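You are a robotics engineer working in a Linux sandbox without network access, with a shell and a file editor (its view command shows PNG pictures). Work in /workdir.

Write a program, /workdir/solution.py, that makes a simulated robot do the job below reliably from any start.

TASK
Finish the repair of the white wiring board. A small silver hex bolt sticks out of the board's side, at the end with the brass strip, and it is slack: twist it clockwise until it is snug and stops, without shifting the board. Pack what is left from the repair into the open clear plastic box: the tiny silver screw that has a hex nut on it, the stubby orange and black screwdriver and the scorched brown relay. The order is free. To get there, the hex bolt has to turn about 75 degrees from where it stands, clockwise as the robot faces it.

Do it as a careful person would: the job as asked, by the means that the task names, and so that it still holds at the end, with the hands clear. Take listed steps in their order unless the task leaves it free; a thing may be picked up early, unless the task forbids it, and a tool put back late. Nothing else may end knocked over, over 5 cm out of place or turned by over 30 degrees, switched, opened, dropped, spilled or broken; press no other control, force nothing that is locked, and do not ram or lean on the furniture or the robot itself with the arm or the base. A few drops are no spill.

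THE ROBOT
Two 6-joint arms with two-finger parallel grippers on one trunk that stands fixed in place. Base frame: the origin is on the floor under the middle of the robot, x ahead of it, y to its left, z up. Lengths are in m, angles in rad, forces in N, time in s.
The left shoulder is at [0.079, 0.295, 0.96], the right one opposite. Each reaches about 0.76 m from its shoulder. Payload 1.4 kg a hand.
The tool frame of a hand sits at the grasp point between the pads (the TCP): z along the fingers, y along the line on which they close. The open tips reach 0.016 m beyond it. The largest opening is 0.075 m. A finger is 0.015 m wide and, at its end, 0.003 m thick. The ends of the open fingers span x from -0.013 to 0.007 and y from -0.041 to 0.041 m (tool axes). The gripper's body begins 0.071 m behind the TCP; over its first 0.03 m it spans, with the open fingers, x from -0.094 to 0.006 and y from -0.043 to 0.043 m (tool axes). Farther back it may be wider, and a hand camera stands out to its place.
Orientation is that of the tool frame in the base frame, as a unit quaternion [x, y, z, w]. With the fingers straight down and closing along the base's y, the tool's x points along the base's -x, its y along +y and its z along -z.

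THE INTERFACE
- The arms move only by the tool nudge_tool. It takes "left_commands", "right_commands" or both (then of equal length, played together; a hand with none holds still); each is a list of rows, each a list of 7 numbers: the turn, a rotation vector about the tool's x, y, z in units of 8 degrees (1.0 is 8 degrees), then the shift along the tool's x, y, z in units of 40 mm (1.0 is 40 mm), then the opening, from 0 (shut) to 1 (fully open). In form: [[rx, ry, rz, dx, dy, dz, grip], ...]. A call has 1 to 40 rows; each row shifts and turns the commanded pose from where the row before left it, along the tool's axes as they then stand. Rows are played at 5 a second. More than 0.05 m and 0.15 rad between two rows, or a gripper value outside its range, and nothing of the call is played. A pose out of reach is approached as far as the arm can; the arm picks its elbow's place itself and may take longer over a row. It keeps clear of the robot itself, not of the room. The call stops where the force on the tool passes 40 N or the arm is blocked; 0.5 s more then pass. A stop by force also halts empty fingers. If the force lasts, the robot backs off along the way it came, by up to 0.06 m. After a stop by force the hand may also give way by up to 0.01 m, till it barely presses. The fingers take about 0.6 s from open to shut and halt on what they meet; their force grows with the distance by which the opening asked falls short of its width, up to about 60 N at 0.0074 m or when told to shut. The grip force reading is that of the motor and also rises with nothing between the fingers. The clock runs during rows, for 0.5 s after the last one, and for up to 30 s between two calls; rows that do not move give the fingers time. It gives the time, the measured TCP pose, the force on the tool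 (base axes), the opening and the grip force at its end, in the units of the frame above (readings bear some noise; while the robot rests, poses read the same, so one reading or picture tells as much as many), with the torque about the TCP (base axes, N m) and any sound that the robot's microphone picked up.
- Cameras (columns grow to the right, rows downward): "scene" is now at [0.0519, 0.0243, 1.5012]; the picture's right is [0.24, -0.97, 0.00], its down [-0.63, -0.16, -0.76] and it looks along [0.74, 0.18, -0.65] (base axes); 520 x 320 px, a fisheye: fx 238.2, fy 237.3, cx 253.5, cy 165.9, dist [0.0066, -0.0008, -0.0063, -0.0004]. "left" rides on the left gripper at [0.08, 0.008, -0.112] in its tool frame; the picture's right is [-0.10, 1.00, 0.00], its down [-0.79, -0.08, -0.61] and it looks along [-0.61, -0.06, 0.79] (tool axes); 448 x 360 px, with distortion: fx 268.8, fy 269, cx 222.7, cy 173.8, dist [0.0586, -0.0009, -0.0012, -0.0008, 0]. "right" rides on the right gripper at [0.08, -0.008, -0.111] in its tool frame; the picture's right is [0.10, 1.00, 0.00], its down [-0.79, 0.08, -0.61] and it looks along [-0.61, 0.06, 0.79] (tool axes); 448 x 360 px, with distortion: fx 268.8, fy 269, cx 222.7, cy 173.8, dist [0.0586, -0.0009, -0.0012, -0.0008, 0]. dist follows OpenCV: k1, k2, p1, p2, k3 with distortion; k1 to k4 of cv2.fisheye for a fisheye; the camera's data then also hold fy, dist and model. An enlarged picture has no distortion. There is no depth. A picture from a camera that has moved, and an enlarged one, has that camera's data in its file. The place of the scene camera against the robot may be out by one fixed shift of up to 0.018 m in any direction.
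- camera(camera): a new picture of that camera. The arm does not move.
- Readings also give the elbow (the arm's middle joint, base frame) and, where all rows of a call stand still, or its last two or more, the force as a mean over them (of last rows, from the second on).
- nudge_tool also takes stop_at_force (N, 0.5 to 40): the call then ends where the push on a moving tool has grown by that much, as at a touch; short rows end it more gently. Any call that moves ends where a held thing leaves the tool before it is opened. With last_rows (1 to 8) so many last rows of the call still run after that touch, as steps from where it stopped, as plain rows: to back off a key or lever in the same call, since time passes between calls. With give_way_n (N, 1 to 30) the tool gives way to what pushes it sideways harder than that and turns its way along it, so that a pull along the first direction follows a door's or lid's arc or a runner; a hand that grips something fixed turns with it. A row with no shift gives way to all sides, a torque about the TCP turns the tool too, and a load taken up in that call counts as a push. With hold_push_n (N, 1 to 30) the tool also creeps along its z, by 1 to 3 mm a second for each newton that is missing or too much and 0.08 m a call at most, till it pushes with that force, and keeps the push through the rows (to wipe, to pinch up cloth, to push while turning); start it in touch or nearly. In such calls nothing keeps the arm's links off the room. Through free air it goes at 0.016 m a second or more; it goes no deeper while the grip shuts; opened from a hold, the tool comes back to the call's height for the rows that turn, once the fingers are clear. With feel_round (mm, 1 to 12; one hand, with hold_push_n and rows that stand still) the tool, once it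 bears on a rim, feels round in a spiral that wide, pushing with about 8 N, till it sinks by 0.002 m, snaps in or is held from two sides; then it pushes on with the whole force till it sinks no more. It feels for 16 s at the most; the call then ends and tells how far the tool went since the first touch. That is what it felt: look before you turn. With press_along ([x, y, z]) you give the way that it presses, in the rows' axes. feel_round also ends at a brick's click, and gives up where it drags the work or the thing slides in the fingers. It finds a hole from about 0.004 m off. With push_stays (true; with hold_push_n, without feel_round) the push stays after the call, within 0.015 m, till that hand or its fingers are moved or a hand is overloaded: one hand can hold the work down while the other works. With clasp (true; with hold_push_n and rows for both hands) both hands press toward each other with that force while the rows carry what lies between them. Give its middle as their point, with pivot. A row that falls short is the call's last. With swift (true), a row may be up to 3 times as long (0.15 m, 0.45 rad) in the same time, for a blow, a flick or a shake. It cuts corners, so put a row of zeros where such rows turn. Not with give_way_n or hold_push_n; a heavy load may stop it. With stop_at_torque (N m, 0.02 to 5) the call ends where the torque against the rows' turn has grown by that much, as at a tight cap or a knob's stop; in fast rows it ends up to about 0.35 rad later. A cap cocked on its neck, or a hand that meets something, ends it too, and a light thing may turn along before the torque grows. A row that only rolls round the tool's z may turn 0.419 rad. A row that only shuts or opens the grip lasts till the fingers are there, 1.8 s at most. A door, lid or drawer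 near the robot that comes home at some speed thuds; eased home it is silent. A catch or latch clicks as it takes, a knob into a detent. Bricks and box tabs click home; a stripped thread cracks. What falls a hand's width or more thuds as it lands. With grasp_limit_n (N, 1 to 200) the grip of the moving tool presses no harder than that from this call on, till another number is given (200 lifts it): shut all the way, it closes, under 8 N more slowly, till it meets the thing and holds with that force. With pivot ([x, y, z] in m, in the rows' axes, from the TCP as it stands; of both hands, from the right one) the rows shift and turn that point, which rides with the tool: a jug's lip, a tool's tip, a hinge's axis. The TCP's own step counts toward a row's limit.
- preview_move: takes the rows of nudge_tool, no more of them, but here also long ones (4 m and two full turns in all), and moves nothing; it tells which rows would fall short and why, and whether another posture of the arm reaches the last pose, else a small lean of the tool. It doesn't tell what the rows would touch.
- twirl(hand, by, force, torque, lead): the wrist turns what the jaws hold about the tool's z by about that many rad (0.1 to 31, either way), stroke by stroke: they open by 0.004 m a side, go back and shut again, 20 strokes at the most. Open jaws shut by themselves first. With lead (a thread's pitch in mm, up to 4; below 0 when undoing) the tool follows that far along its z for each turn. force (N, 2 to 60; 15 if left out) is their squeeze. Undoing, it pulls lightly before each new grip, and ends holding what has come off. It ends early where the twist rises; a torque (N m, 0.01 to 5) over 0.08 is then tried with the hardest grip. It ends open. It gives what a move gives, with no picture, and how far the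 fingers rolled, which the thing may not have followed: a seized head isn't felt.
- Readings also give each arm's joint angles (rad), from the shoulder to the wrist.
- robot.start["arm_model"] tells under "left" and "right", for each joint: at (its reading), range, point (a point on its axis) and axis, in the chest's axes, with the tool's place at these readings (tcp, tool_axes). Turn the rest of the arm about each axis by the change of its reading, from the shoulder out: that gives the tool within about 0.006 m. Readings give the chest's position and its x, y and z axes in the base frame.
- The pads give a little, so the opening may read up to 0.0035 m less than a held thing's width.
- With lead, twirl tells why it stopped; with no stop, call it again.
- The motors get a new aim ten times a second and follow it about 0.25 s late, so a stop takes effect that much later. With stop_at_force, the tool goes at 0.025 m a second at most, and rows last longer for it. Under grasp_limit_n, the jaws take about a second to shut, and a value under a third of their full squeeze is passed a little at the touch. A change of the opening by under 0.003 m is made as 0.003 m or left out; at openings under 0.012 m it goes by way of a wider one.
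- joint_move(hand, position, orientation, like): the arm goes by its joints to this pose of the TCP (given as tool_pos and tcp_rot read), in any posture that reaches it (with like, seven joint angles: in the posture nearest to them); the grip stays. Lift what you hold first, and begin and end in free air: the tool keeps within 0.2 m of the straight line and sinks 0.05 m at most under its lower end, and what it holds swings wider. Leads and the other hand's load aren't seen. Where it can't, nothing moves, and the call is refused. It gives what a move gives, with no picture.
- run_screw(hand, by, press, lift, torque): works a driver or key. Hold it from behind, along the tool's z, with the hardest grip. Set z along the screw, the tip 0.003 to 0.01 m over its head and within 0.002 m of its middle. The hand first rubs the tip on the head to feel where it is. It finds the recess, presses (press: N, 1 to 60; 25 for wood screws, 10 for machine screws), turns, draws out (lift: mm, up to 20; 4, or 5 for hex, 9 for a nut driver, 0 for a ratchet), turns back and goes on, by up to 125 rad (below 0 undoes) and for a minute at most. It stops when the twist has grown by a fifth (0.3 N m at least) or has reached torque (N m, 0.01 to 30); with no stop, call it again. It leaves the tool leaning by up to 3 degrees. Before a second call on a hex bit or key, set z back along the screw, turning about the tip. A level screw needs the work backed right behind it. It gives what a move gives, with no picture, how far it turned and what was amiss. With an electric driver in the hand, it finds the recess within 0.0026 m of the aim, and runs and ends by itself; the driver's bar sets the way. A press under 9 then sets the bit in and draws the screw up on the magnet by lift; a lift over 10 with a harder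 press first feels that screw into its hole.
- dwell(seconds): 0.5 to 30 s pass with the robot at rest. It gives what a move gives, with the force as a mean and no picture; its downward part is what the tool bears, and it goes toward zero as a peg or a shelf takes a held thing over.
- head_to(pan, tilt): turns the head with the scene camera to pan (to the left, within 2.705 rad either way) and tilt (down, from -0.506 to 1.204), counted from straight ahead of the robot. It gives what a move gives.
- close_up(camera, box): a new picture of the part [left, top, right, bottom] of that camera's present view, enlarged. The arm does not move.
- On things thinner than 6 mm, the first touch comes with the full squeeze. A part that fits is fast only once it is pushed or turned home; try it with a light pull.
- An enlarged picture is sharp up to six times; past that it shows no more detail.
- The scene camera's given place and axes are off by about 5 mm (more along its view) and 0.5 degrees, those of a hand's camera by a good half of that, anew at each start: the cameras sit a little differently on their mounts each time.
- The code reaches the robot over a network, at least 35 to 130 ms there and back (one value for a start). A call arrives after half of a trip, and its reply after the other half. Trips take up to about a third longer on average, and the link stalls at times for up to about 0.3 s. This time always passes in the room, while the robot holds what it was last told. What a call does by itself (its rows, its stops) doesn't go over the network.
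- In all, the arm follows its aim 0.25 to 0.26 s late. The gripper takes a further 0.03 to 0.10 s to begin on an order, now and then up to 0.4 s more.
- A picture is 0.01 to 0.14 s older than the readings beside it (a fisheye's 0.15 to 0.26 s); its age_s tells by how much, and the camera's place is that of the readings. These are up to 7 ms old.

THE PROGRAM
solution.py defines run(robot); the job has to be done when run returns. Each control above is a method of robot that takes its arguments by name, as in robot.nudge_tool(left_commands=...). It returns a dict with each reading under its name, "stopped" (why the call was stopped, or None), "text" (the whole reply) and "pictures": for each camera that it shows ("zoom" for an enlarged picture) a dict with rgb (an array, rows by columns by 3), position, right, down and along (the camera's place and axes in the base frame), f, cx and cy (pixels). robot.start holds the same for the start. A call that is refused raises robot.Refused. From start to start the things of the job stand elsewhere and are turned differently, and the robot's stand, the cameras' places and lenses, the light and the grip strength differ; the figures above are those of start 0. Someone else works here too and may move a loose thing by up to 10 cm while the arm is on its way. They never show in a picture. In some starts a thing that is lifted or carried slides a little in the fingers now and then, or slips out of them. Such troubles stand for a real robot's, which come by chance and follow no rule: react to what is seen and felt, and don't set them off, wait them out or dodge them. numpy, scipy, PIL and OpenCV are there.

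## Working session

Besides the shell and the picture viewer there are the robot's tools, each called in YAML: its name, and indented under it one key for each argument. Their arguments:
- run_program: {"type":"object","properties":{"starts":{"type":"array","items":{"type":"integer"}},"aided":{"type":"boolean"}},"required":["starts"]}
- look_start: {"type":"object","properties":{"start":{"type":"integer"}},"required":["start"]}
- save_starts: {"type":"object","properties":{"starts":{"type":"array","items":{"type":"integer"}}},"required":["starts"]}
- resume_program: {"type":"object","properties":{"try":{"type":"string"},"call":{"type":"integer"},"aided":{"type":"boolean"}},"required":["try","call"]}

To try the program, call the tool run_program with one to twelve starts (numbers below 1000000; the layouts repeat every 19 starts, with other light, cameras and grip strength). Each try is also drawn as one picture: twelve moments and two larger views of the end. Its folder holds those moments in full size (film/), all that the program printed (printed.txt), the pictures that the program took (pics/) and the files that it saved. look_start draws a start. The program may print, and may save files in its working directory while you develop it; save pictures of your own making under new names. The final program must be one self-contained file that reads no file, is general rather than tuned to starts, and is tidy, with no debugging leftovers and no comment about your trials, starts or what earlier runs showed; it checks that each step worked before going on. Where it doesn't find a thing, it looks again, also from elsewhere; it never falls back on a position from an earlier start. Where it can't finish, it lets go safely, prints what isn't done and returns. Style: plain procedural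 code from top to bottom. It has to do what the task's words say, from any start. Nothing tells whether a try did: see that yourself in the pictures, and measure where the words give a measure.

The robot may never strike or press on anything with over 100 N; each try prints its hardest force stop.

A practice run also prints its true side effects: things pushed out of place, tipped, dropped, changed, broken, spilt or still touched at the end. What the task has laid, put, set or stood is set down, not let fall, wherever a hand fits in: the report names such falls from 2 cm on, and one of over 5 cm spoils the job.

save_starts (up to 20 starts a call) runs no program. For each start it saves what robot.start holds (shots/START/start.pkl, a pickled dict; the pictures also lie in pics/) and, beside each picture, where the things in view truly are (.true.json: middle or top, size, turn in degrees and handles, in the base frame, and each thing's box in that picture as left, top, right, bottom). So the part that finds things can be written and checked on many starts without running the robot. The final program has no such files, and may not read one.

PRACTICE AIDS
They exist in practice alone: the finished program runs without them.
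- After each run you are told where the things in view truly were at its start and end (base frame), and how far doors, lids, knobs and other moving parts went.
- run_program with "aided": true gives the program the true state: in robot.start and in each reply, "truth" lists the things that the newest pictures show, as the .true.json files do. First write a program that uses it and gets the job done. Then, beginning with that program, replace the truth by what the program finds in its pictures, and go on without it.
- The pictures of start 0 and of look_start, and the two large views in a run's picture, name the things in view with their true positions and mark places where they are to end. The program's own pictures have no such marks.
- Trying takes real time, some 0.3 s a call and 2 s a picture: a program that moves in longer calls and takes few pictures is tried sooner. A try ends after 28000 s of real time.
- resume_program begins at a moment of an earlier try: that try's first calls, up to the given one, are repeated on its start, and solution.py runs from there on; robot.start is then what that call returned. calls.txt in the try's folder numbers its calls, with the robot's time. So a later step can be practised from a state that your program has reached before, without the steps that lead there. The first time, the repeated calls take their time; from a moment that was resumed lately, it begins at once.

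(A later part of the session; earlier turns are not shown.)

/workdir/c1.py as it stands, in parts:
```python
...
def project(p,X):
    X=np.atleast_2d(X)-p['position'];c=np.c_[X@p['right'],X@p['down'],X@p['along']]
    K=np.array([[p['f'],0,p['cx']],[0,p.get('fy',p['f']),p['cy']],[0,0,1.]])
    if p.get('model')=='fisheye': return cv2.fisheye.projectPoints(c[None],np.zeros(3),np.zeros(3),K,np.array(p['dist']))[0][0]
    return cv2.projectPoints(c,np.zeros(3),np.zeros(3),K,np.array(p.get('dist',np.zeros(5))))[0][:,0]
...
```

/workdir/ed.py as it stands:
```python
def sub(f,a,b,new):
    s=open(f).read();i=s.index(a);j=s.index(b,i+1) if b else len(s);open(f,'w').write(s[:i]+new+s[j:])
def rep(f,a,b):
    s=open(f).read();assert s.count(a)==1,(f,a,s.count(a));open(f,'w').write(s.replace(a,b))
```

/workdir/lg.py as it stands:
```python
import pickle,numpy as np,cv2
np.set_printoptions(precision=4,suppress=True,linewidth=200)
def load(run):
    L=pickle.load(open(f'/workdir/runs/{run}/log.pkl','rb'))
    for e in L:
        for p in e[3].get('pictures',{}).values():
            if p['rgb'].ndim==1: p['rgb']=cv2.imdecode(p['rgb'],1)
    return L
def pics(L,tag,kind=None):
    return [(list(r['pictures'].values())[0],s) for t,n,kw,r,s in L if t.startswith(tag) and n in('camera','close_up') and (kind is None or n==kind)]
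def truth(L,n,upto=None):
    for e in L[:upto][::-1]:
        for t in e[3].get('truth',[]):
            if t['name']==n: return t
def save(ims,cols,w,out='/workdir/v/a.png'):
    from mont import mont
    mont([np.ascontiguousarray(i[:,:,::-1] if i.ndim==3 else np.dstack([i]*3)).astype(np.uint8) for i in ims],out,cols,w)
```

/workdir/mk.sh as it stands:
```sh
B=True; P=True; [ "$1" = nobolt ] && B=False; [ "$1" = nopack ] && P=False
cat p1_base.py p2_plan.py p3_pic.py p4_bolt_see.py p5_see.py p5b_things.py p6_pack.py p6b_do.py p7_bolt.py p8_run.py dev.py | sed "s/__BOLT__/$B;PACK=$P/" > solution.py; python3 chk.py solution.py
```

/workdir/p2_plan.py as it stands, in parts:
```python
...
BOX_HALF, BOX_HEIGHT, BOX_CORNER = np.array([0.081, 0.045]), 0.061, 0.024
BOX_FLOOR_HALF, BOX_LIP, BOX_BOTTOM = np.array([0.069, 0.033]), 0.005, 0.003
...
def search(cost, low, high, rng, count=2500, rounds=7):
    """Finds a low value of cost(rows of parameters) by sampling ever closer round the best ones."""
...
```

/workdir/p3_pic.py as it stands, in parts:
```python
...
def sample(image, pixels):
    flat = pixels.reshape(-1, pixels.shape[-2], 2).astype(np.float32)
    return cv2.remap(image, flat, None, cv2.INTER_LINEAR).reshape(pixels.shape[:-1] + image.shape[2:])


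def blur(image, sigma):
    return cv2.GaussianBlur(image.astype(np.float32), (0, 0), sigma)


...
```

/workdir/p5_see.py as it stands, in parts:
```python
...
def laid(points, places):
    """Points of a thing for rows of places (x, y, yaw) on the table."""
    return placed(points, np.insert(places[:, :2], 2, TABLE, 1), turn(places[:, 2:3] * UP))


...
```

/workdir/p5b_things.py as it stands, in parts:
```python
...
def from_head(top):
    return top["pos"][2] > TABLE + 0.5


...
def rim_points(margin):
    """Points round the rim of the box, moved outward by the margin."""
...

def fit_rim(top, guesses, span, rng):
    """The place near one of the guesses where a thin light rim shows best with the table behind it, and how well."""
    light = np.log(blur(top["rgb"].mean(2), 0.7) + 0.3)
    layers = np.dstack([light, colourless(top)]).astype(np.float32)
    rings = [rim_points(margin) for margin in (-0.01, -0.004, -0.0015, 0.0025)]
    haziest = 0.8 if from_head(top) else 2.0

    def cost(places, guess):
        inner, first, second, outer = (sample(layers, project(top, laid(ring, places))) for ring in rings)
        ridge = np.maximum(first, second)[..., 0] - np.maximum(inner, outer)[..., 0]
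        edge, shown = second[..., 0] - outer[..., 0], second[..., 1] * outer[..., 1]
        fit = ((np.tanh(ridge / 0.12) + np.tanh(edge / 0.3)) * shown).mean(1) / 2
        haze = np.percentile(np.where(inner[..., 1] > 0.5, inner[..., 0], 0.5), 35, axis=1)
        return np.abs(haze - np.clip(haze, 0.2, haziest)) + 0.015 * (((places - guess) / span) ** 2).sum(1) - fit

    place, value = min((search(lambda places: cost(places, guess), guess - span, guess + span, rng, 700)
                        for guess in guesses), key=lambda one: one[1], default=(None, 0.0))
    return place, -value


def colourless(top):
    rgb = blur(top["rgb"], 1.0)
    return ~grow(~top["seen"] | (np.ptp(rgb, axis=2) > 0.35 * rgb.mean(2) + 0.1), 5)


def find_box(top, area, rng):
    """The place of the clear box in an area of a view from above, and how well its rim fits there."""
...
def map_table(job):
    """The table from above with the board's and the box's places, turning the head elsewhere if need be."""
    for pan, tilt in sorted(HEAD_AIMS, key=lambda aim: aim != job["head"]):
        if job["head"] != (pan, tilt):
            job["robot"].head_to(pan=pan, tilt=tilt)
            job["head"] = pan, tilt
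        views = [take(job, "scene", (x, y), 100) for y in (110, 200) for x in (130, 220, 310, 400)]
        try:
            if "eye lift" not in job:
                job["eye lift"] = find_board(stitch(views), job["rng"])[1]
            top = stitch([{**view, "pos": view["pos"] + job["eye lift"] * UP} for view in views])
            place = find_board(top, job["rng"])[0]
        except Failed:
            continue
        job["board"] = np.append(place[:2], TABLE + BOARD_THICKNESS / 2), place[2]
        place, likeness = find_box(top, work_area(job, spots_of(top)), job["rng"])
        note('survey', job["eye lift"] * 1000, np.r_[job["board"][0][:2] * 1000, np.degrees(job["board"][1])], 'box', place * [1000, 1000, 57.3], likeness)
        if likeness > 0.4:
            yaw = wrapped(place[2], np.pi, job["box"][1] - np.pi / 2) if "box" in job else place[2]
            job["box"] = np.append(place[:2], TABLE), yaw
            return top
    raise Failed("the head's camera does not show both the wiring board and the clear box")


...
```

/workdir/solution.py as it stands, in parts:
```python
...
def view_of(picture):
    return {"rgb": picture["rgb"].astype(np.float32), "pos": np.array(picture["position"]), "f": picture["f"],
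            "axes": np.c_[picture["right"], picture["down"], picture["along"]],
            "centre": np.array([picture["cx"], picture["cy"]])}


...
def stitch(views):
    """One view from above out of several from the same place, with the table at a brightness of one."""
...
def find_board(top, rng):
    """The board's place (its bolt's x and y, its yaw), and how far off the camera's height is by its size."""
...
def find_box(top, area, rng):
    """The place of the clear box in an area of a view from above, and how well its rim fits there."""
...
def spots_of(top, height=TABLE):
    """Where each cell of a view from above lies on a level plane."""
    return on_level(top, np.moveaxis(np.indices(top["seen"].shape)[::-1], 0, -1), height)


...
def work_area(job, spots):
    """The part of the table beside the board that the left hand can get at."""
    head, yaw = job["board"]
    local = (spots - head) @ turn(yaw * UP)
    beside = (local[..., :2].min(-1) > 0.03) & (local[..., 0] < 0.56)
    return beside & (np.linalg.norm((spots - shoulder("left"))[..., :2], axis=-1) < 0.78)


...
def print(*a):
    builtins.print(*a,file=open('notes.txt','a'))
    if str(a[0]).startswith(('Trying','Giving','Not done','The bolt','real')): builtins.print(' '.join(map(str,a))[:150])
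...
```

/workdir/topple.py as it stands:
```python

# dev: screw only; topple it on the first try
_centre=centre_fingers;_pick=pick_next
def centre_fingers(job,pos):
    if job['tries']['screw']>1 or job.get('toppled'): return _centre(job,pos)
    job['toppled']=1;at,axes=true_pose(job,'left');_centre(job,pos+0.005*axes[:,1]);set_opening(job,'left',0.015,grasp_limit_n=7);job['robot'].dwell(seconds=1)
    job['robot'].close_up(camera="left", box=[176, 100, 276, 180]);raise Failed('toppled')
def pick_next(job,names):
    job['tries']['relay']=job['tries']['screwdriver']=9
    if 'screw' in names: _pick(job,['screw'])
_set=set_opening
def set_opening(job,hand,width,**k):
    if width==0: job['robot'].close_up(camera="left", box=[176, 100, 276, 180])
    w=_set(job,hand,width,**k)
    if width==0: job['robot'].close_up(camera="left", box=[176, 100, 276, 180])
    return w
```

View /workdir/v/a.png

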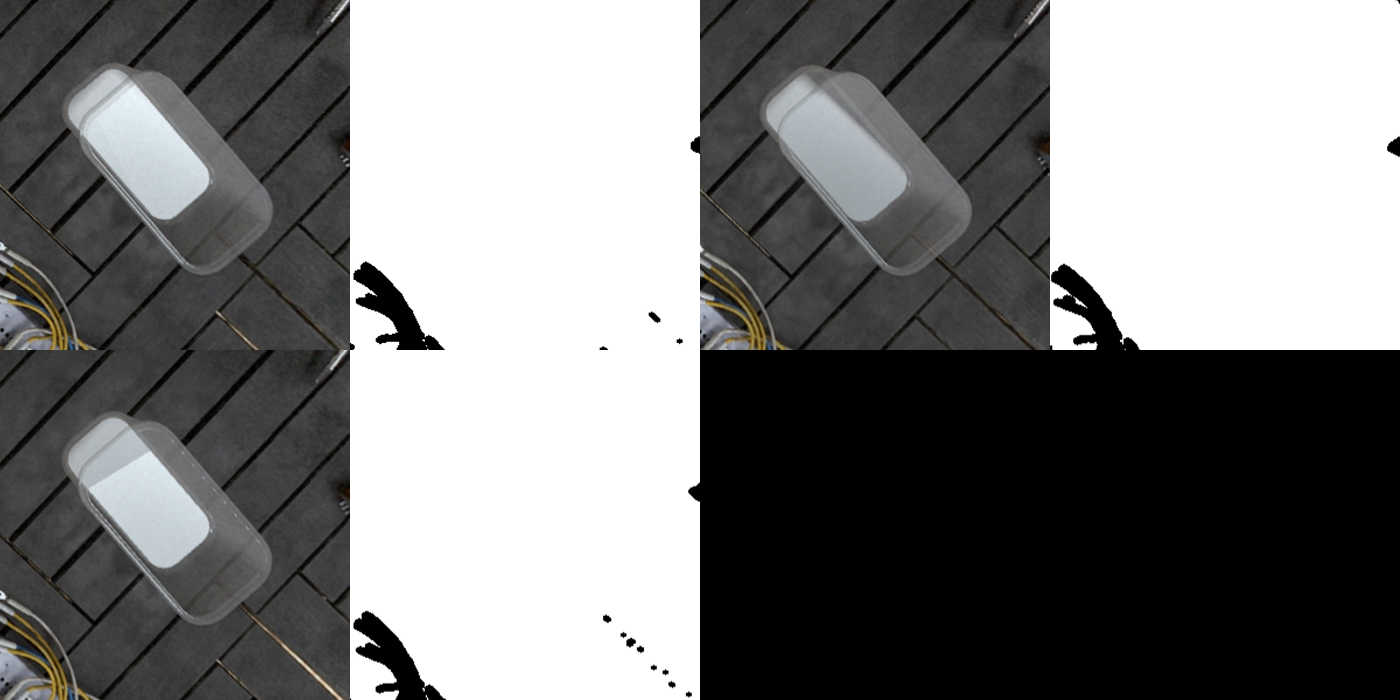

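```bash
cd /workdir && cat t16.py; ls -la runs/*/tops.pkl; cat > t42.py <<'E'
import json,glob,sys,numpy as np,cv2,re
import solution as S
from lg import save
S.note=lambda *a:None
def views_of(run):
    V=[]
    for f in sorted(glob.glob(run+'/pics/*_zoom.json'))[:60]:
        j=json.load(open(f));im=cv2.imread(f[:-5]+'.png')
        if im is None or im.shape[0]!=520: continue
        j['rgb']=im[...,::-1];V.append(S.view_of(j))
        if len(V)==8: break
    return V
if __name__=='__main__':
  rng=np.random.default_rng(0)
  for run in sorted(glob.glob('runs/01[3-9]*')):
    views=views_of(run)
    if len(views)<8: continue
    try:
        lift=S.find_board(S.stitch(views),rng)[1]
    except S.Failed: print(run,'no board');continue
    top=S.stitch([{**v,'pos':v['pos']+lift*S.UP} for v in views])
    place=S.find_board(top,rng)[0]
    job={'board':(np.append(place[:2],0.714),place[2])}
    sp=S.spots_of(top);A=S.work_area(job,sp)
    p,l=S.find_box(top,A,rng)
    sp2=S.spots_of(top,0.766)
    p2,l2=S.find_box(top,A&(np.linalg.norm(sp2[...,:2]-p[:2],axis=-1)>0.02),rng)
    print(run,p.round(3),round(l,2),((p2-p)*[1000,1000,57.3]).round(),round(l2,2),flush=True)
E
timeout 560 python3 t42.py
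```

```text
import pickle,sys,glob,time
def note(*a): pass
exec(''.join(open(f).read() for f in ('p1_base.py','p2_plan.py','p3_pic.py','p4_bolt_see.py','p5_see.py','p5b_things.py','p6_pack.py')))
np.set_printoptions(precision=2,suppress=True,linewidth=200)
from lg import save
def tops(pat='*',kinds=()):
    for f in sorted(glob.glob('runs/%s/tops.pkl'%pat)):
        for kind,i,top,job,x in pickle.load(open(f,'rb')):
            if kinds and kind not in kinds: continue
            if top['rgb'].ndim==1:
                rgb=np.maximum(np.exp((cv2.imdecode(top['rgb'],1).astype(np.float32)-89)/64)-0.25,0)
                top={**top,'rgb':rgb,'seen':np.unpackbits(top['seen'])[:rgb[...,0].size].reshape(rgb.shape[:2])>0}
            yield f[5:-9],kind,i,{**top,'rgb':top['rgb'].astype(np.float32)},job,x
def crop(top,p,polys,h=60,txt=''):
    c=project(top,np.array(p));o=cv2.resize(cv2.getRectSubPix(np.clip(top['rgb']**0.8*62,0,255).astype(np.uint8),(2*h,2*h),tuple(map(float,c))),(200,200),interpolation=cv2.INTER_CUBIC)
    for P in polys: cv2.polylines(o,[cv2.convexHull((((project(top,P)-c)*100/h+99.5)*16).astype(np.int32))],True,(0,255,0),1,cv2.LINE_AA,4)
    o=o[::-1,::-1].copy();cv2.putText(o,txt,(2,12),0,.42,(255,255,0));return o
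-rw-r--r-- 1 agent agent  29807120 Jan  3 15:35 runs/015_start11/tops.pkl
-rw-r--r-- 1 agent agent  29807120 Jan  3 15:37 runs/015_start2/tops.pkl
-rw-r--r-- 1 agent agent  79232017 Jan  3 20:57 runs/019_start100/tops.pkl
-rw-r--r-- 1 agent agent  78567367 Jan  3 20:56 runs/019_start101/tops.pkl
-rw-r--r-- 1 agent agent  79659025 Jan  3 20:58 runs/019_start104/tops.pkl
-rw-r--r-- 1 agent agent 130186427 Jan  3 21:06 runs/019_start105/tops.pkl
-rw-r--r-- 1 agent agent  80126853 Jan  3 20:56 runs/019_start106/tops.pkl
-rw-r--r-- 1 agent agent  80891146 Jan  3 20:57 runs/019_start17/tops.pkl
-rw-r--r-- 1 agent agent  79863397 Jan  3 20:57 runs/019_start3/tops.pkl
-rw-r--r-- 1 agent agent 101349429 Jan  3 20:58 runs/019_start8/tops.pkl
runs/019_start100 [0.581 0.058 1.92 ] 0.59 [116. 494. -18.] 0.33
runs/019_start101 [ 0.589 -0.025  2.37 ] 0.66 [ 132.  518. -134.] 0.38
runs/019_start104 [0.415 0.268 0.626] 0.86 [24. 19.  3.] 0.47
runs/019_start105 [0.342 0.429 0.728] 0.35 [-112.  344.   94.] 0.27
runs/019_start106 [ 0.533 -0.006  1.334] 0.78 [-214.  468.   61.] 0.49
runs/019_start17 [0.403 0.351 0.158] 0.63 [26.  4. -2.] 0.34
runs/019_start3 [0.445 0.319 0.216] 0.64 [101. 184.  28.] 0.28
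runs/019_start8 [0.521 0.009 1.689] 0.56 [121. 551.  -6.] 0.41
```

```bash
cd /workdir && ls runs/016_start5 runs/018_start3 | head -40; python3 - <<'E'
from lg import *
import glob
ims=[]
for r in ['019_start100','019_start101','019_start106','019_start8','019_start105','019_start104']:
    f=sorted(glob.glob('runs/%s/survey*.jpg'%r),key=lambda s:int(s.split('survey')[1][:-4]))[0]
    ims.append(cv2.imread(f)[100:1000,100:1300,::-1])
save(ims,3,600)
E
```

```text
runs/016_start5:
calls.txt
film.png
moves.pkl
printed.txt
shots.jpg
solution.py
survey133.jpg
survey142.jpg
survey217.jpg
survey23.jpg
survey59.jpg
survey96.jpg

runs/018_start3:
calls.txt
film.png
moves.pkl
printed.txt
shots.jpg
solution.py
survey101.jpg
survey114.jpg
survey123.jpg
survey23.jpg
survey49.jpg
survey62.jpg
survey75.jpg
survey88.jpg
```

View /workdir/v/a.png

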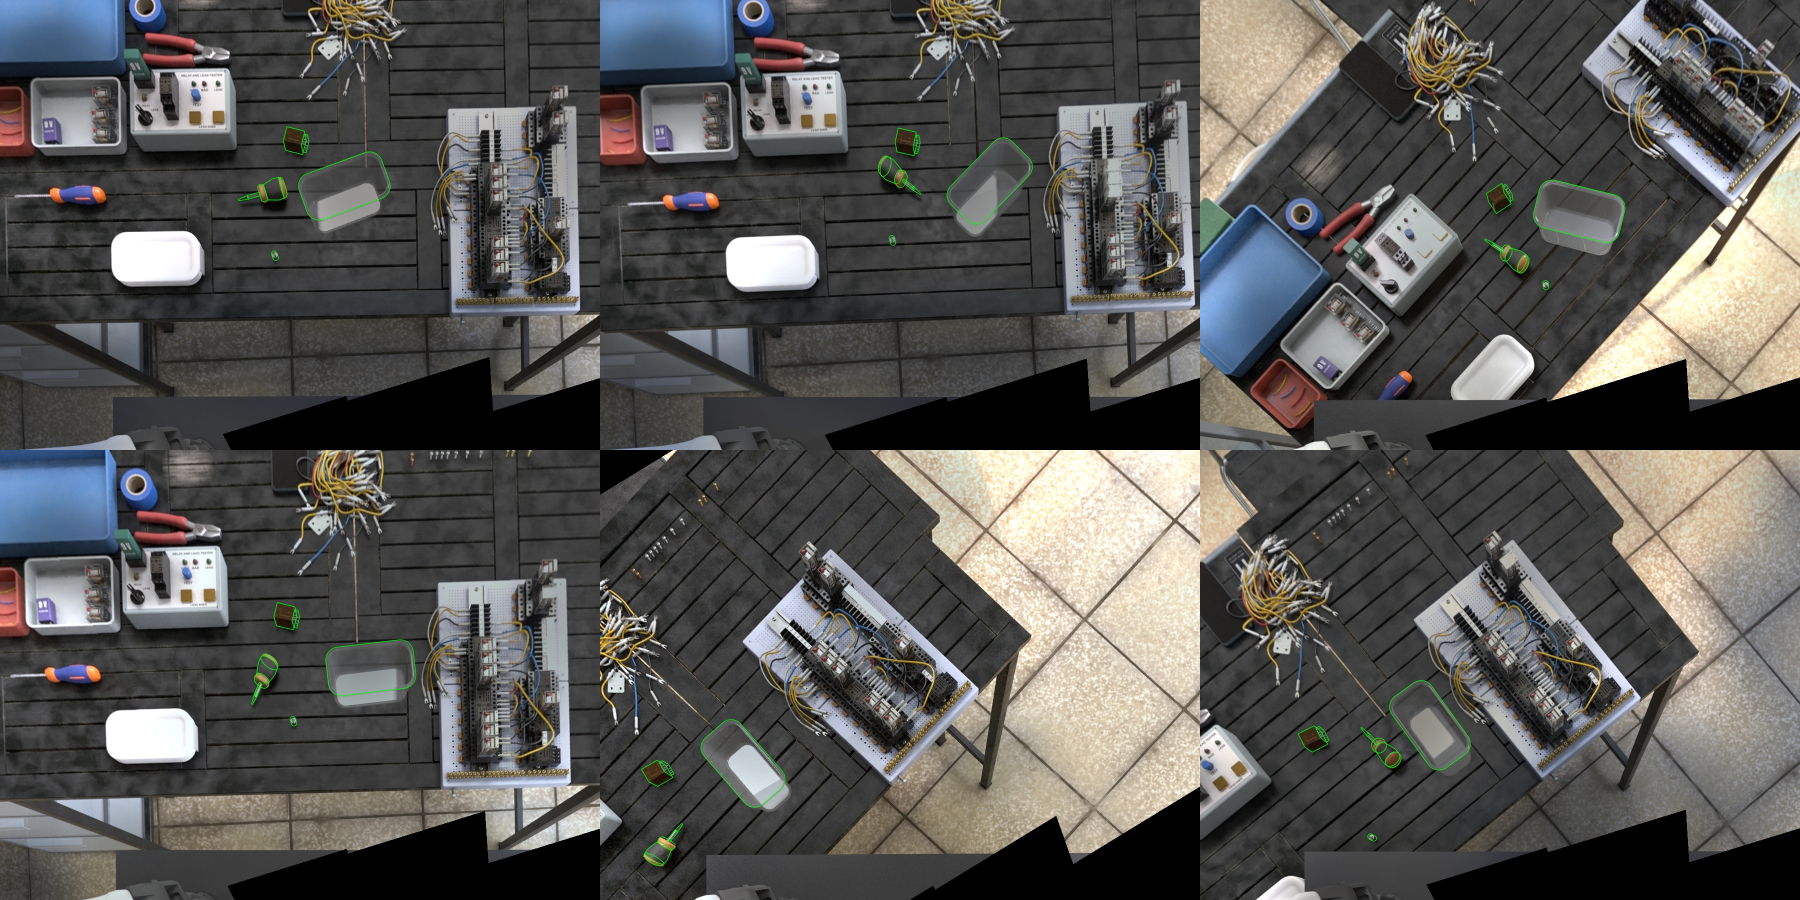

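```bash
cd /workdir && cat > t43.py <<'E'
from t42 import *
import pickle
rng=np.random.default_rng(0);D=[]
def allviews(run):
    V=[]
    for f in sorted(glob.glob(run+'/pics/*_zoom.json')):
        j=json.load(open(f))
        if j['position'][2]<1.3: continue
        V.append(f)
    return [V[i:i+8] for i in range(0,len(V),8)]
def ld(f):
    j=json.load(open(f));j['rgb']=cv2.imread(f[:-5]+'.png')[...,::-1];return S.view_of(j)
for run in sorted(glob.glob('runs/019*')):
    G=allviews(run);lift=None
    for g in (G[:3] if '105' in run else G[:1])+G[-1:]:
        views=[ld(f) for f in g]
        if lift is None: lift=S.find_board(S.stitch(views),rng)[1];place=None
        top=S.stitch([{**v,'pos':v['pos']+lift*S.UP} for v in views])
        if place is None: place=S.find_board(top,rng)[0]
        D.append((run[5:],{**top,'rgb':top['rgb'].astype(np.float16)},{'board':(np.append(place[:2],0.714),place[2])}))
pickle.dump(D,open('/tmp/B.pkl','wb'))
E
python3 t43.py; cat > t44.py <<'E'
from t42 import *
import pickle
np.set_printoptions(precision=2,suppress=True,linewidth=200)
rng=np.random.default_rng(0)
for run,top,job in pickle.load(open('/tmp/B.pkl','rb')):
    top['rgb']=top['rgb'].astype(np.float32)
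    A=S.work_area(job,S.spots_of(top));p,l=S.find_box(top,A,rng);d=np.linalg.norm(S.spots_of(top,0.766)[...,:2]-p[:2],axis=-1)
    out=[(p,l),S.find_box(top,A&(d>0.015)&(d<0.08),rng),S.find_box(top,A&(d>0.08),rng)]
    light=np.log(S.blur(top['rgb'].mean(2),0.7)+0.3)
    s=run
    for q,l in out:
        inner,second,outer=(S.sample(light,S.project(top,S.laid(S.rim_points(m),q[None]))) for m in (-0.01,-0.0015,0.0025))
        s+=' | %.2f'%l+(' in %s rim %s'%(np.percentile(inner,[15,50,85]),np.percentile(second,[15,50,85])) if len(sys.argv)>1 and q is not out[1][0] else ' %s'%((q-p*(q is not p))*[1000,1000,57.3]).round())
    print(s)
E
python3 t44.py v
```

```text
019_start100 | 0.59 in [0.29 0.48 1.2 ] rim [0.53 0.63 1.19] | 0.25 [ 70.  38. -17.] | 0.33 in [0.21 0.94 1.2 ] rim [0.79 1.24 1.44]
019_start100 | 0.59 in [0.28 0.48 1.2 ] rim [0.52 0.62 1.19] | 0.25 [ 70.  38. -17.] | 0.34 in [0.21 0.95 1.21] rim [0.81 1.21 1.43]
019_start101 | 0.66 in [0.35 0.52 1.13] rim [0.54 0.65 1.11] | 0.33 [ 15. -14.  -1.] | 0.35 in [0.2  0.99 1.17] rim [0.84 1.24 1.35]
019_start101 | 0.66 in [0.35 0.52 1.13] rim [0.54 0.66 1.11] | 0.33 [ 15. -14.  -0.] | 0.37 in [-0.18  0.39  1.34] rim [0.16 0.96 1.43]
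019_start104 | 0.86 in [0.3  0.4  0.73] rim [0.58 0.65 0.82] | 0.47 [24. 19.  3.] | 0.29 in [0.25 0.34 1.32] rim [0.22 0.86 1.23]
019_start104 | 0.86 in [0.3  0.4  0.73] rim [0.59 0.64 0.82] | 0.48 [24. 19.  2.] | 0.29 in [0.24 0.33 1.31] rim [0.22 0.89 1.22]
019_start105 | 0.35 in [0.52 0.89 1.43] rim [0.49 0.81 0.96] | 0.27 [14. 12. -0.] | 0.27 in [0.   1.11 1.73] rim [0.   1.64 1.89]
019_start105 | 0.36 in [0.51 0.93 1.35] rim [0.73 0.9  0.98] | 0.24 [ 4. 52. 87.] | 0.21 in [-1.2  -1.2  -0.61] rim [-1.2 -1.2  0.5]
019_start105 | 0.64 in [0.53 0.84 1.26] rim [0.64 0.82 0.94] | 0.35 [19. 16. -0.] | 0.27 in [0.16 0.25 0.36] rim [0.18 0.29 1.18]
019_start105 | 0.62 in [0.53 0.84 1.27] rim [0.62 0.82 0.96] | 0.34 [14. 13. -1.] | 0.26 in [0.17 0.26 0.35] rim [0.17 0.27 1.15]
019_start106 | 0.78 in [0.45 0.78 1.1 ] rim [0.79 0.92 1.13] | 0.29 [ -7. -29.   0.] | 0.49 in [0.48 0.67 1.26] rim [0.21 1.09 1.4 ]
019_start106 | 0.78 in [0.46 0.78 1.09] rim [0.79 0.9  1.11] | 0.29 [-10. -32.  -2.] | 0.49 in [0.47 0.66 1.24] rim [0.18 1.07 1.39]
019_start17 | 0.63 in [0.35 0.53 1.49] rim [0.56 0.66 1.25] | 0.34 [26.  5. -1.] | 0.27 in [0.01 0.19 0.3 ] rim [-0.41  0.07  0.29]
019_start17 | 0.63 in [0.35 0.53 1.49] rim [0.55 0.66 1.26] | 0.34 [24.  4.  0.] | 0.23 in [0.18 0.31 1.38] rim [0.2  0.32 1.17]
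019_start3 | 0.64 in [0.35 0.59 1.21] rim [0.58 0.69 0.96] | 0.34 [-15.  -3.  -0.] | 0.28 in [0.18 0.28 0.36] rim [0.22 0.33 0.68]
019_start3 | 0.64 in [0.34 0.58 1.21] rim [0.58 0.68 0.97] | 0.34 [20.  5. -2.] | 0.30 in [0.11 0.26 0.36] rim [0.17 0.32 1.08]
019_start8 | 0.56 in [0.39 0.63 1.26] rim [0.52 0.61 1.28] | 0.25 [  1. -15.  -2.] | 0.41 in [0.35 1.28 1.44] rim [0.91 1.43 1.7 ]
019_start8 | 0.56 in [0.39 0.64 1.26] rim [0.52 0.62 1.28] | 0.25 [  1. -15.  -2.] | 0.41 in [0.34 1.22 1.35] rim [0.86 1.36 1.61]
```

```bash
cd /workdir && python3 - <<'E'
from ed import *
sub('p5b_things.py','def fit_rim','def colourless','''def fit_rim(top, guesses, span, rng):
    """The place near one of the guesses where a thin light rim shows best with the table behind it, and how well.

    From the head, the outline of the box's light floor counts too.
    """
    light = np.log(blur(top["rgb"].mean(2), 0.7) + 0.3)
    layers = np.dstack([light, colourless(top)]).astype(np.float32)
    rings = [rim_points(margin) for margin in (-0.01, -0.004, -0.0015, 0.0025)]
    rings += [rim_points(margin) * np.append(BOX_FLOOR_HALF / BOX_HALF, 0) for margin in (-0.008, 0.004)]
    haziest, floor_weight = (0.9, 0.4) if from_head(top) else (2.0, 0.0)

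    def cost(places, guess):
        inner, first, second, outer, floor, foot = (sample(layers, project(top, laid(ring, places))) for ring in rings)
        ridge = np.maximum(first, second)[..., 0] - np.maximum(inner, outer)[..., 0]
        edge, shown = second[..., 0] - outer[..., 0], second[..., 1] * outer[..., 1]
        fit = ((np.tanh(ridge / 0.12) + np.tanh(edge / 0.3)) * shown).mean(1) / 2
        fit += floor_weight * np.tanh((floor - foot)[..., 0] / 0.15).mean(1)
        haze = np.percentile(np.where(inner[..., 1] > 0.5, inner[..., 0], 0.5), 35, axis=1)
        return np.abs(haze - np.clip(haze, 0.2, haziest)) + 0.015 * (((places - guess) / span) ** 2).sum(1) - fit

    place, value = min((search(lambda places: cost(places, guess), guess - span, guess + span, rng, 700)
                        for guess in guesses), key=lambda one: one[1], default=(None, 0.0))
    return place, -value


''')
E
sh mk.sh nobolt; python3 t44.py
```

```text
unused ['NM', 'VERB', 'screw_shape', 'tag'] 1720 lines
019_start100 | 0.97 [580.  59. 111.] | 0.46 [  6. -16.  -1.] | 0.40 [ -97.  578. -111.]
019_start100 | 0.97 [581.  58. 110.] | 0.48 [  5. -12.  -1.] | 0.37 [ -98.  579. -109.]
019_start101 | 0.99 [589. -25. 136.] | 0.60 [ 15. -14.  -1.] | 0.40 [132. 557. -44.]
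019_start101 | 0.99 [589. -25. 136.] | 0.60 [ 15. -14.  -1.] | 0.42 [132. 556. -44.]
019_start104 | 1.24 [416. 268.  36.] | 0.72 [-13. -10.   1.] | 0.30 [-53.  65.  -1.]
019_start104 | 1.24 [416. 268.  36.] | 0.70 [25. 18. -1.] | 0.28 [-59.  60.  -0.]
019_start105 | 0.81 [343. 429.  42.] | 0.64 [9. 8. 1.] | 0.50 [-113.  344.   94.]
019_start105 | 0.79 [340. 431.  41.] | 0.46 [22. 20.  1.] | 0.26 [143. 179. 100.]
019_start105 | 1.04 [344. 429.  41.] | 0.61 [19. 16. -0.] | 0.49 [-114.  343.   95.]
019_start105 | 1.03 [344. 429.  41.] | 0.61 [20. 18.  1.] | 0.48 [-114.  343.   95.]
019_start106 | 1.13 [533.  -6.  76.] | 0.48 [ 7. 29. -1.] | 0.67 [-214.  468.   61.]
019_start106 | 1.13 [533.  -6.  76.] | 0.48 [ 4. 16.  0.] | 0.67 [-214.  468.   61.]
019_start17 | 1.01 [403. 351.   9.] | 0.63 [20.  3. -2.] | 0.22 [-326.  338.  130.]
019_start17 | 1.01 [403. 351.   9.] | 0.62 [19.  4. -1.] | 0.24 [-326.  338.  130.]
019_start3 | 1.03 [445. 319.  12.] | 0.63 [12.  3. -1.] | 0.33 [117.  86.  28.]
019_start3 | 1.02 [445. 319.  12.] | 0.63 [12.  2. -0.] | 0.33 [193. 147.  27.]
019_start8 | 0.95 [521.   9.  97.] | 0.46 [  2. -14.  -0.] | 0.50 [157. 552.  -5.]
019_start8 | 0.95 [521.   9.  97.] | 0.47 [  1. -15.  -1.] | 0.50 [158. 552.  -5.]
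```

```bash
cd /workdir && python3 - <<'E'
from ed import *
rep('p5b_things.py','if likeness > 0.4:\n            yaw','if likeness > 0.6:\n            yaw')
E
rm -f runs/019*/tops.pkl runs/015*/tops.pkl; df -h /workdir | tail -1; sh mk.sh nobolt; cat topple.py >> solution.py; python3 -c "import solution"
```

```text
/dev/vda        252G  2.7G   79G   4% /
unused ['NM', 'VERB', 'screw_shape', 'tag'] 1720 lines
```

run_program:
  starts: [3,8,17,105,106,104]

```text
start 3: the program ran to its end; ended at 168 s after 93 calls; force stops 0; side effects: none; picture: runs/020_start3/film.png
truly, at the start (base frame, m): hex bolt middle [0.398, 0.091, 0.714], turned to 75.0 degrees (shut 0.0, open 1800.0); spare screw with nut middle [0.257, 0.462, 0.712], turned 79.0 degrees; lidded parts box middle [0.449, 0.331, 0.735], turned -168.0 degrees; stubby screwdriver middle [0.36, 0.506, 0.721], turned 162.0 degrees; scorched relay middle [0.465, 0.567, 0.716], turned 109.0 degrees; white wire length middle [0.524, 0.264, 0.707], turned to -0.0 degrees (shut 0.0, open 110.0); yellow wire length middle [0.522, 0.25, 0.707], turned to -0.0 degrees (shut 0.0, open 110.0); half-connected wire middle [0.549, 0.269, 0.723], turned -140.0 degrees; half-connected wire middle [0.556, 0.262, 0.732], turned -140.0 degrees; blue wire length middle [0.541, 0.242, 0.725], turned to 0.0 degrees (shut 0.0, open 110.0); yellow wire length middle [0.527, 0.242, 0.709], turned to -0.0 degrees (shut 0.0, open 110.0); yellow wire length middle [0.544, 0.273, 0.715], turned to 0.0 degrees (shut 0.0, open 110.0); yellow wire length middle [0.544, 0.234, 0.725], turned to 0.0 degrees (shut 0.0, open 110.0); white wire length middle [0.549, 0.287, 0.711], turned to 0.0 degrees (shut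 0.0, open 110.0); half-connected wire middle [0.563, 0.274, 0.729], turned -140.0 degrees; half-connected wire middle [0.571, 0.282, 0.731], turned -140.0 degrees
truly, at the end (base frame, m): hex bolt middle [0.398, 0.091, 0.714], turned to 75.0 degrees (shut 0.0, open 1800.0); spare screw with nut middle [0.399, 0.319, 0.714], turned -115.0 degrees; lidded parts box middle [0.449, 0.331, 0.735], turned -168.0 degrees; stubby screwdriver middle [0.36, 0.506, 0.721], turned 162.0 degrees; scorched relay middle [0.465, 0.567, 0.716], turned 109.0 degrees; lid middle [0.109, 0.627, 0.723], turned 130.0 degrees; cross-head screwdriver middle [0.084, 0.858, 0.719], turned 130.0 degrees
truly, parts that move: hex bolt turns from 0 (shut) to 1800 (open) degrees: 75 at the start, 75 to 75 on the way, 75 at the end; white wire length turns from 0 (shut) to 110 (open) degrees: -0 at the start, -0 to -0 on the way, -0 at the end; yellow wire length turns from 0 (shut) to 110 (open) degrees: -0 at the start, -0 to -0 on the way, -0 at the end; blue wire length turns from 0 (shut) to 110 (open) degrees: 0 at the start, 0 to 0 on the way, 0 at the end; yellow wire length turns from 0 (shut) to 110 (open) degrees: -0 at the start, -0 to -0 on the way, -0 at the end; yellow wire length turns from 0 (shut) to 110 (open) degrees: 0 at the start, 0 to 0 on the way, 0 at the end; yellow wire length turns from 0 (shut) to 110 (open) degrees: 0 at the start, 0 to 0 on the way, 0 at the end; white wire length turns from 0 (shut) to 110 (open) degrees: 0 at the start, 0 to 0 on the way, 0 at the end
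Trying again, as toppled
Not done: the screwdriver is not in the box; the relay is not in the box; the bolt is not known to be snug, it has turned by 0 degrees.
real s 330 {'nudge': 235, 'close': 37, 'head_': 2, 'dwell': 9}

start 8: the program ran to its end; ended at 193 s after 104 calls; force stops 0; side effects: none; picture: runs/020_start8/film.png
truly, at the start (base frame, m): hex bolt middle [0.307, -0.147, 0.714], turned to 75.0 degrees (shut 0.0, open 1800.0); spare screw with nut middle [0.453, 0.172, 0.712], turned -98.0 degrees; lidded parts box middle [0.521, 0.018, 0.735], turned 96.0 degrees; stubby screwdriver middle [0.528, 0.234, 0.721], turned 153.0 degrees; scorched relay middle [0.658, 0.183, 0.716], turned 70.0 degrees; plug-in relay middle [0.371, -0.199, 0.767], turned -179.0 degrees; plug-in relay middle [0.394, -0.198, 0.767], turned -179.0 degrees; plug-in relay middle [0.418, -0.197, 0.767], turned -179.0 degrees; ninth front relay base middle [0.371, -0.198, 0.739], slid to 0.0 (shut 0.0, open 0.0); eighth front relay base middle [0.394, -0.198, 0.739], slid to 0.0 (shut 0.0, open 0.0); yellow wire length middle [0.368, -0.24, 0.744], turned to -0.0 degrees (shut 0.0, open 110.0); seventh front relay base middle [0.418, -0.197, 0.739], slid to 0.0 (shut 0.0, open 0.0); yellow wire length middle [0.362, -0.268, 0.757], turned to 0.0 degrees (shut 0.0, open 110.0); black wire length middle [0.391, -0.24, 0.744], turned to -0.1 degrees (shut 0.0, open 110.0); black wire length middle [0.4, -0.239, 0.744], turned to -0.0 degrees (shut 0.0, open 110.0); black wire length middle [0.385, -0.267, 0.753], turned to -0.0 degrees (shut 0.0, open 110.0)
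truly, at the end (base frame, m): spare screw with nut middle [0.519, 0.066, 0.716], turned -10.0 degrees; lidded parts box middle [0.521, 0.02, 0.735], turned 96.0 degrees; stubby screwdriver middle [0.528, 0.234, 0.721], turned 153.0 degrees; scorched relay middle [0.658, 0.183, 0.716], turned 70.0 degrees
truly, parts that move: hex bolt turns from 0 (shut) to 1800 (open) degrees: 75 at the start, 75 to 75 on the way, 75 at the end; ninth front relay base slides from 0 (shut) to 0 (open) mm: 0 at the start, 0 to 0 on the way, 0 at the end; eighth front relay base slides from 0 (shut) to 0 (open) mm: 0 at the start, 0 to 0 on the way, 0 at the end; yellow wire length turns from 0 (shut) to 110 (open) degrees: -0 at the start, -0 to -0 on the way, -0 at the end; seventh front relay base slides from 0 (shut) to 0 (open) mm: 0 at the start, 0 to 0 on the way, 0 at the end; yellow wire length turns from 0 (shut) to 110 (open) degrees: 0 at the start, 0 to 0 on the way, 0 at the end; black wire length turns from 0 (shut) to 110 (open) degrees: -0.1 at the start, -0.1 to -0.1 on the way, -0.1 at the end; black wire length turns from 0 (shut) to 110 (open) degrees: -0 at the start, -0 to -0 on the way, -0 at the end
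Trying again, as toppled
Not done: the screwdriver is not in the box; the relay is not in the box; the bolt is not known to be snug, it has turned by 0 degrees.
real s 290 {'nudge': 198, 'close': 37, 'head_': 1, 'dwell': 5}

start 17: the program ran to its end; ended at 194 s after 100 calls; force stops 0; side effects: none; picture: runs/020_start17/film.png
truly, at the start (base frame, m): hex bolt middle [0.376, 0.093, 0.714], turned to 75.0 degrees (shut 0.0, open 1800.0); spare screw with nut middle [0.282, 0.425, 0.712], turned -160.0 degrees; lidded parts box middle [0.413, 0.351, 0.735], turned 8.0 degrees; stubby screwdriver middle [0.31, 0.523, 0.721], turned -1.0 degrees; scorched relay middle [0.394, 0.574, 0.716], turned 115.0 degrees; white wire length middle [0.483, 0.279, 0.707], turned to -0.0 degrees (shut 0.0, open 110.0); half-connected wire middle [0.515, 0.28, 0.732], turned -134.0 degrees; yellow wire length middle [0.483, 0.264, 0.707], turned to -0.0 degrees (shut 0.0, open 110.0); blue wire length middle [0.502, 0.258, 0.725], turned to 0.0 degrees (shut 0.0, open 110.0); half-connected wire middle [0.507, 0.285, 0.723], turned -134.0 degrees; yellow wire length middle [0.489, 0.257, 0.709], turned to -0.0 degrees (shut 0.0, open 110.0); yellow wire length middle [0.506, 0.25, 0.725], turned to 0.0 degrees (shut 0.0, open 110.0); yellow wire length middle [0.502, 0.289, 0.715], turned to 0.0 degrees (shut 0.0, open 110.0); plug-in relay middle [0.473, 0.118, 0.767], turned -134.0 degrees; plug-in relay middle [0.489, 0.135, 0.767], turned -134.0 degrees; plug-in relay middle [0.457, 0.101, 0.767], turned -134.0 degrees
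truly, at the end (base frame, m): hex bolt middle [0.376, 0.093, 0.714], turned to 75.0 degrees (shut 0.0, open 1800.0); spare screw with nut middle [0.372, 0.345, 0.716], turned 159.0 degrees; lidded parts box middle [0.413, 0.351, 0.735], turned 8.0 degrees; stubby screwdriver middle [0.31, 0.523, 0.721], turned -1.0 degrees; scorched relay middle [0.394, 0.574, 0.716], turned 115.0 degrees; lid middle [0.033, 0.597, 0.723], turned 136.0 degrees; tester dial middle [0.205, 0.78, 0.757], turned to 0.0 degrees (shut 0.0, open 80.0); plug-in relay middle [0.132, 0.843, 0.718], turned 96.0 degrees; nine volt battery middle [0.062, 0.924, 0.715], turned 140.0 degrees; tester relay base middle [0.266, 0.769, 0.76], slid to 0.0 (shut 0.0, open 0.0); plug-in relay middle [0.157, 0.872, 0.718], turned 96.0 degrees; spares tray middle [0.123, 0.906, 0.717], turned 136.0 degrees; nine volt battery middle [0.255, 0.829, 0.773], turned 136.0 degrees
truly, parts that move: hex bolt turns from 0 (shut) to 1800 (open) degrees: 75 at the start, 75 to 75 on the way, 75 at the end; white wire length turns from 0 (shut) to 110 (open) degrees: -0 at the start, -0 to -0 on the way, -0 at the end; yellow wire length turns from 0 (shut) to 110 (open) degrees: -0 at the start, -0 to -0 on the way, -0 at the end; blue wire length turns from 0 (shut) to 110 (open) degrees: 0 at the start, 0 to 0 on the way, 0 at the end; yellow wire length turns from 0 (shut) to 110 (open) degrees: -0 at the start, -0 to -0 on the way, -0 at the end; yellow wire length turns from 0 (shut) to 110 (open) degrees: 0 at the start, 0 to 0 on the way, 0 at the end; yellow wire length turns from 0 (shut) to 110 (open) degrees: 0 at the start, 0 to 0 on the way, 0 at the end; yellow wire length turns from 0 (shut) to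 110 (open) degrees: 0 at the start, 0 to 0 on the way, 0 at the end
Trying again, as toppled
Not done: the screwdriver is not in the box; the relay is not in the box; the bolt is not known to be snug, it has turned by 0 degrees.
real s 367 {'nudge': 253, 'close': 48, 'head_': 2, 'dwell': 7}

start 105: the program ran to its end; ended at 441 s after 194 calls; force stops 0; side effects: none; picture: runs/020_start105/film.png
truly, at the start (base frame, m): hex bolt middle [0.343, 0.141, 0.714], turned to 75.0 degrees (shut 0.0, open 1800.0); lidded parts box middle [0.352, 0.428, 0.735], turned 40.0 degrees; scorched relay middle [0.36, 0.622, 0.716], turned 115.0 degrees; plug-in relay middle [0.425, 0.15, 0.767], turned -134.0 degrees; yellow wire length middle [0.467, 0.094, 0.757], turned to 0.0 degrees (shut 0.0, open 110.0); plug-in relay middle [0.441, 0.166, 0.767], turned -134.0 degrees; yellow wire length middle [0.451, 0.118, 0.744], turned to -0.0 degrees (shut 0.0, open 110.0); yellow wire length middle [0.497, 0.078, 0.767], turned to 0.0 degrees (shut 0.0, open 110.0); ninth front relay base middle [0.424, 0.15, 0.739], slid to 0.0 (shut 0.0, open 0.0); black wire length middle [0.483, 0.111, 0.753], turned to -0.0 degrees (shut 0.0, open 110.0); board wire middle [0.503, 0.098, 0.761], turned -134.0 degrees; plug-in relay middle [0.457, 0.183, 0.767], turned -134.0 degrees; eighth front relay base middle [0.44, 0.167, 0.739], slid to 0.0 (shut 0.0, open 0.0); eighth rear relay base middle [0.501, 0.068, 0.738], slid to -0.0 (shut 0.0, open 0.0); black wire length middle [0.493, 0.112, 0.744], turned to 0.0 degrees (shut 0.0, open 110.0); board wire middle [0.525, 0.089, 0.77], turned -134.0 degrees
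truly, at the end (base frame, m): hex bolt middle [0.343, 0.141, 0.714], turned to 75.0 degrees (shut 0.0, open 1800.0); lidded parts box middle [0.352, 0.428, 0.735], turned 40.0 degrees; stubby screwdriver middle [0.219, 0.604, 0.721], turned -32.0 degrees; scorched relay middle [0.36, 0.622, 0.716], turned 115.0 degrees; lid middle [0.0, 0.645, 0.723], turned 136.0 degrees; tester dial middle [0.171, 0.828, 0.757], turned to 0.0 degrees (shut 0.0, open 80.0); plug-in relay middle [0.098, 0.891, 0.718], turned 96.0 degrees; tester relay base middle [0.232, 0.817, 0.76], slid to 0.0 (shut 0.0, open 0.0); nine volt battery middle [0.221, 0.878, 0.773], turned 136.0 degrees; relay tester middle [0.241, 0.809, 0.726], turned 136.0 degrees
truly, parts that move: hex bolt turns from 0 (shut) to 1800 (open) degrees: 75 at the start, 75 to 75 on the way, 75 at the end; yellow wire length turns from 0 (shut) to 110 (open) degrees: 0 at the start, 0 to 0 on the way, 0 at the end; yellow wire length turns from 0 (shut) to 110 (open) degrees: -0 at the start, -0 to -0 on the way, -0 at the end; yellow wire length turns from 0 (shut) to 110 (open) degrees: 0 at the start, 0 to 0 on the way, 0 at the end; ninth front relay base slides from 0 (shut) to 0 (open) mm: 0 at the start, 0 to 0 on the way, 0 at the end; black wire length turns from 0 (shut) to 110 (open) degrees: -0 at the start, -0 to -0 on the way, -0 at the end; eighth front relay base slides from 0 (shut) to 0 (open) mm: 0 at the start, 0 to 0 on the way, 0 at the end; eighth rear relay base slides from 0 (shut) to 0 (open) mm: -0 at the start, -0 to -0 on the way, -0 at the end
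Trying again, as the screw does not show where it was
Trying again, as the screw does not show where it was
Trying again, as the screw does not show where it was
Trying again, as the screw does not show where it was
Trying again, as the screw does not show where it was
Trying again, as the screw is nowhere to be seen
Trying again, as the screw does not show where it was
Not done: the screwdriver is not in the box; the relay is not in the box; the screw is not in the box; the bolt is not known to be snug, it has turned
real s 786 {'nudge': 528, 'close': 97, 'head_': 2, 'dwell': 24}

start 106: the program ran to its end; ended at 183 s after 98 calls; force stops 0; side effects: none; picture: runs/020_start106/film.png
truly, at the start (base frame, m): hex bolt middle [0.589, -0.327, 0.714], turned to 75.0 degrees (shut 0.0, open 1800.0); spare screw with nut middle [0.423, 0.064, 0.712], turned 154.0 degrees; lidded parts box middle [0.533, -0.001, 0.735], turned 75.0 degrees; stubby screwdriver middle [0.482, 0.142, 0.721], turned 54.0 degrees; scorched relay middle [0.596, 0.154, 0.716], turned 116.0 degrees; lid middle [0.235, 0.168, 0.723], turned 137.0 degrees; left brass pad middle [0.471, 0.293, 0.749], slid to 0.0 (shut 0.0, open 0.0); right brass pad middle [0.503, 0.263, 0.749], slid to 0.0 (shut 0.0, open 0.0); tester dial middle [0.402, 0.356, 0.757], turned to 0.0 degrees (shut 0.0, open 80.0); tester relay base middle [0.463, 0.346, 0.76], slid to 0.0 (shut 0.0, open 0.0); test button middle [0.5, 0.32, 0.752], slid to -0.0 (shut 0.0, open 0.003); relay tester middle [0.472, 0.338, 0.726], turned 137.0 degrees; cross-head screwdriver middle [0.181, 0.394, 0.719], turned 137.0 degrees; nine volt battery middle [0.45, 0.406, 0.773], turned 137.0 degrees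; battery holder middle [0.451, 0.406, 0.753], slid to 0.0 (shut 0.0, open 0.0); plug-in relay middle [0.328, 0.417, 0.718], turned 97.0 degrees
truly, at the end (base frame, m): hex bolt middle [0.589, -0.327, 0.714], turned to 75.0 degrees (shut 0.0, open 1800.0); spare screw with nut middle [0.548, 0.042, 0.713], turned 118.0 degrees; lidded parts box middle [0.533, 0.003, 0.735], turned 75.0 degrees; stubby screwdriver middle [0.482, 0.142, 0.721], turned 54.0 degrees; scorched relay middle [0.596, 0.154, 0.716], turned 116.0 degrees; top drawer middle [-0.136, 0.681, 0.729], slid to 0.0 (shut 0.0, open 0.304); scrap tray middle [0.203, 0.571, 0.719], turned 137.0 degrees
truly, parts that move: hex bolt turns from 0 (shut) to 1800 (open) degrees: 75 at the start, 75 to 75 on the way, 75 at the end; left brass pad slides from 0 (shut) to 0 (open) mm: 0 at the start, 0 to 0 on the way, 0 at the end; right brass pad slides from 0 (shut) to 0 (open) mm: 0 at the start, 0 to 0 on the way, 0 at the end; tester dial turns from 0 (shut) to 80 (open) degrees: 0 at the start, 0 to 0 on the way, 0 at the end; tester relay base slides from 0 (shut) to 0 (open) mm: 0 at the start, 0 to 0 on the way, 0 at the end; test button slides from 0 (shut) to 3 (open) mm: -0 at the start, -0 to -0 on the way, -0 at the end; battery holder slides from 0 (shut) to 0 (open) mm: 0 at the start, 0 to 0 on the way, 0 at the end; top drawer slides from 0 (shut) to 304 (open) mm: 0 at the start, 0 to 0 on the way, 0 at the end
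Trying again, as toppled
Not done: the screwdriver is not in the box; the relay is not in the box; the bolt is not known to be snug, it has turned by 0 degrees.
real s 276 {'nudge': 186, 'close': 36, 'head_': 1, 'dwell': 6}

start 104: the program ran to its end; ended at 190 s after 103 calls; force stops 0; side effects: none; picture: runs/020_start104/film.png
truly, at the start (base frame, m): hex bolt middle [0.341, 0.035, 0.714], turned to 75.0 degrees (shut 0.0, open 1800.0); lidded parts box middle [0.418, 0.264, 0.735], turned -144.0 degrees; stubby screwdriver middle [0.399, 0.379, 0.721], turned 46.0 degrees; scorched relay middle [0.419, 0.51, 0.716], turned 108.0 degrees; plug-in relay middle [0.423, 0.033, 0.767], turned -141.0 degrees; plug-in relay middle [0.441, 0.048, 0.767], turned -141.0 degrees; ninth front relay base middle [0.423, 0.033, 0.739], slid to 0.0 (shut 0.0, open 0.0); plug-in relay middle [0.459, 0.062, 0.767], turned -141.0 degrees; eighth front relay base middle [0.441, 0.048, 0.739], slid to 0.0 (shut 0.0, open 0.0); yellow wire length middle [0.446, -0.002, 0.744], turned to -0.0 degrees (shut 0.0, open 110.0); yellow wire length middle [0.458, -0.028, 0.757], turned to 0.0 degrees (shut 0.0, open 110.0); black wire length middle [0.464, 0.012, 0.744], turned to -0.1 degrees (shut 0.0, open 110.0); seventh front relay base middle [0.459, 0.062, 0.739], slid to 0.0 (shut 0.0, open 0.0); black wire length middle [0.471, 0.018, 0.744], turned to -0.0 degrees (shut 0.0, open 110.0); black wire length middle [0.476, -0.013, 0.753], turned to -0.0 degrees (shut 0.0, open 110.0); black wire length middle [0.46, -0.005, 0.734], turned to 0.0 degrees (shut 0.0, open 110.0)
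truly, at the end (base frame, m): hex bolt middle [0.341, 0.035, 0.714], turned to 75.0 degrees (shut 0.0, open 1800.0); lidded parts box middle [0.418, 0.264, 0.735], turned -144.0 degrees; stubby screwdriver middle [0.399, 0.379, 0.721], turned 46.0 degrees; scorched relay middle [0.419, 0.51, 0.716], turned 108.0 degrees; lid middle [0.064, 0.577, 0.723], turned 129.0 degrees; cross-head screwdriver middle [0.044, 0.808, 0.719], turned 129.0 degrees; tester dial middle [0.257, 0.738, 0.757], turned to 0.0 degrees (shut 0.0, open 80.0); plug-in relay middle [0.192, 0.81, 0.718], turned 88.0 degrees
truly, parts that move: hex bolt turns from 0 (shut) to 1800 (open) degrees: 75 at the start, 75 to 75 on the way, 75 at the end; ninth front relay base slides from 0 (shut) to 0 (open) mm: 0 at the start, 0 to 0 on the way, 0 at the end; eighth front relay base slides from 0 (shut) to 0 (open) mm: 0 at the start, 0 to 0 on the way, 0 at the end; yellow wire length turns from 0 (shut) to 110 (open) degrees: -0 at the start, -0 to -0 on the way, -0 at the end; yellow wire length turns from 0 (shut) to 110 (open) degrees: 0 at the start, 0 to 0 on the way, 0 at the end; black wire length turns from 0 (shut) to 110 (open) degrees: -0.1 at the start, -0.1 to -0.1 on the way, -0.1 at the end; seventh front relay base slides from 0 (shut) to 0 (open) mm: 0 at the start, 0 to 0 on the way, 0 at the end; black wire length turns from 0 (shut) to 110 (open) degrees: -0 at the start, -0 to -0 on the way, -0 at the end
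Trying again, as toppled
Not done: the screwdriver is not in the box; the relay is not in the box; the bolt is not known to be snug, it has turned by 0 degrees.
real s 363 {'nudge': 259, 'close': 44, 'head_': 2, 'dwell': 6}
```

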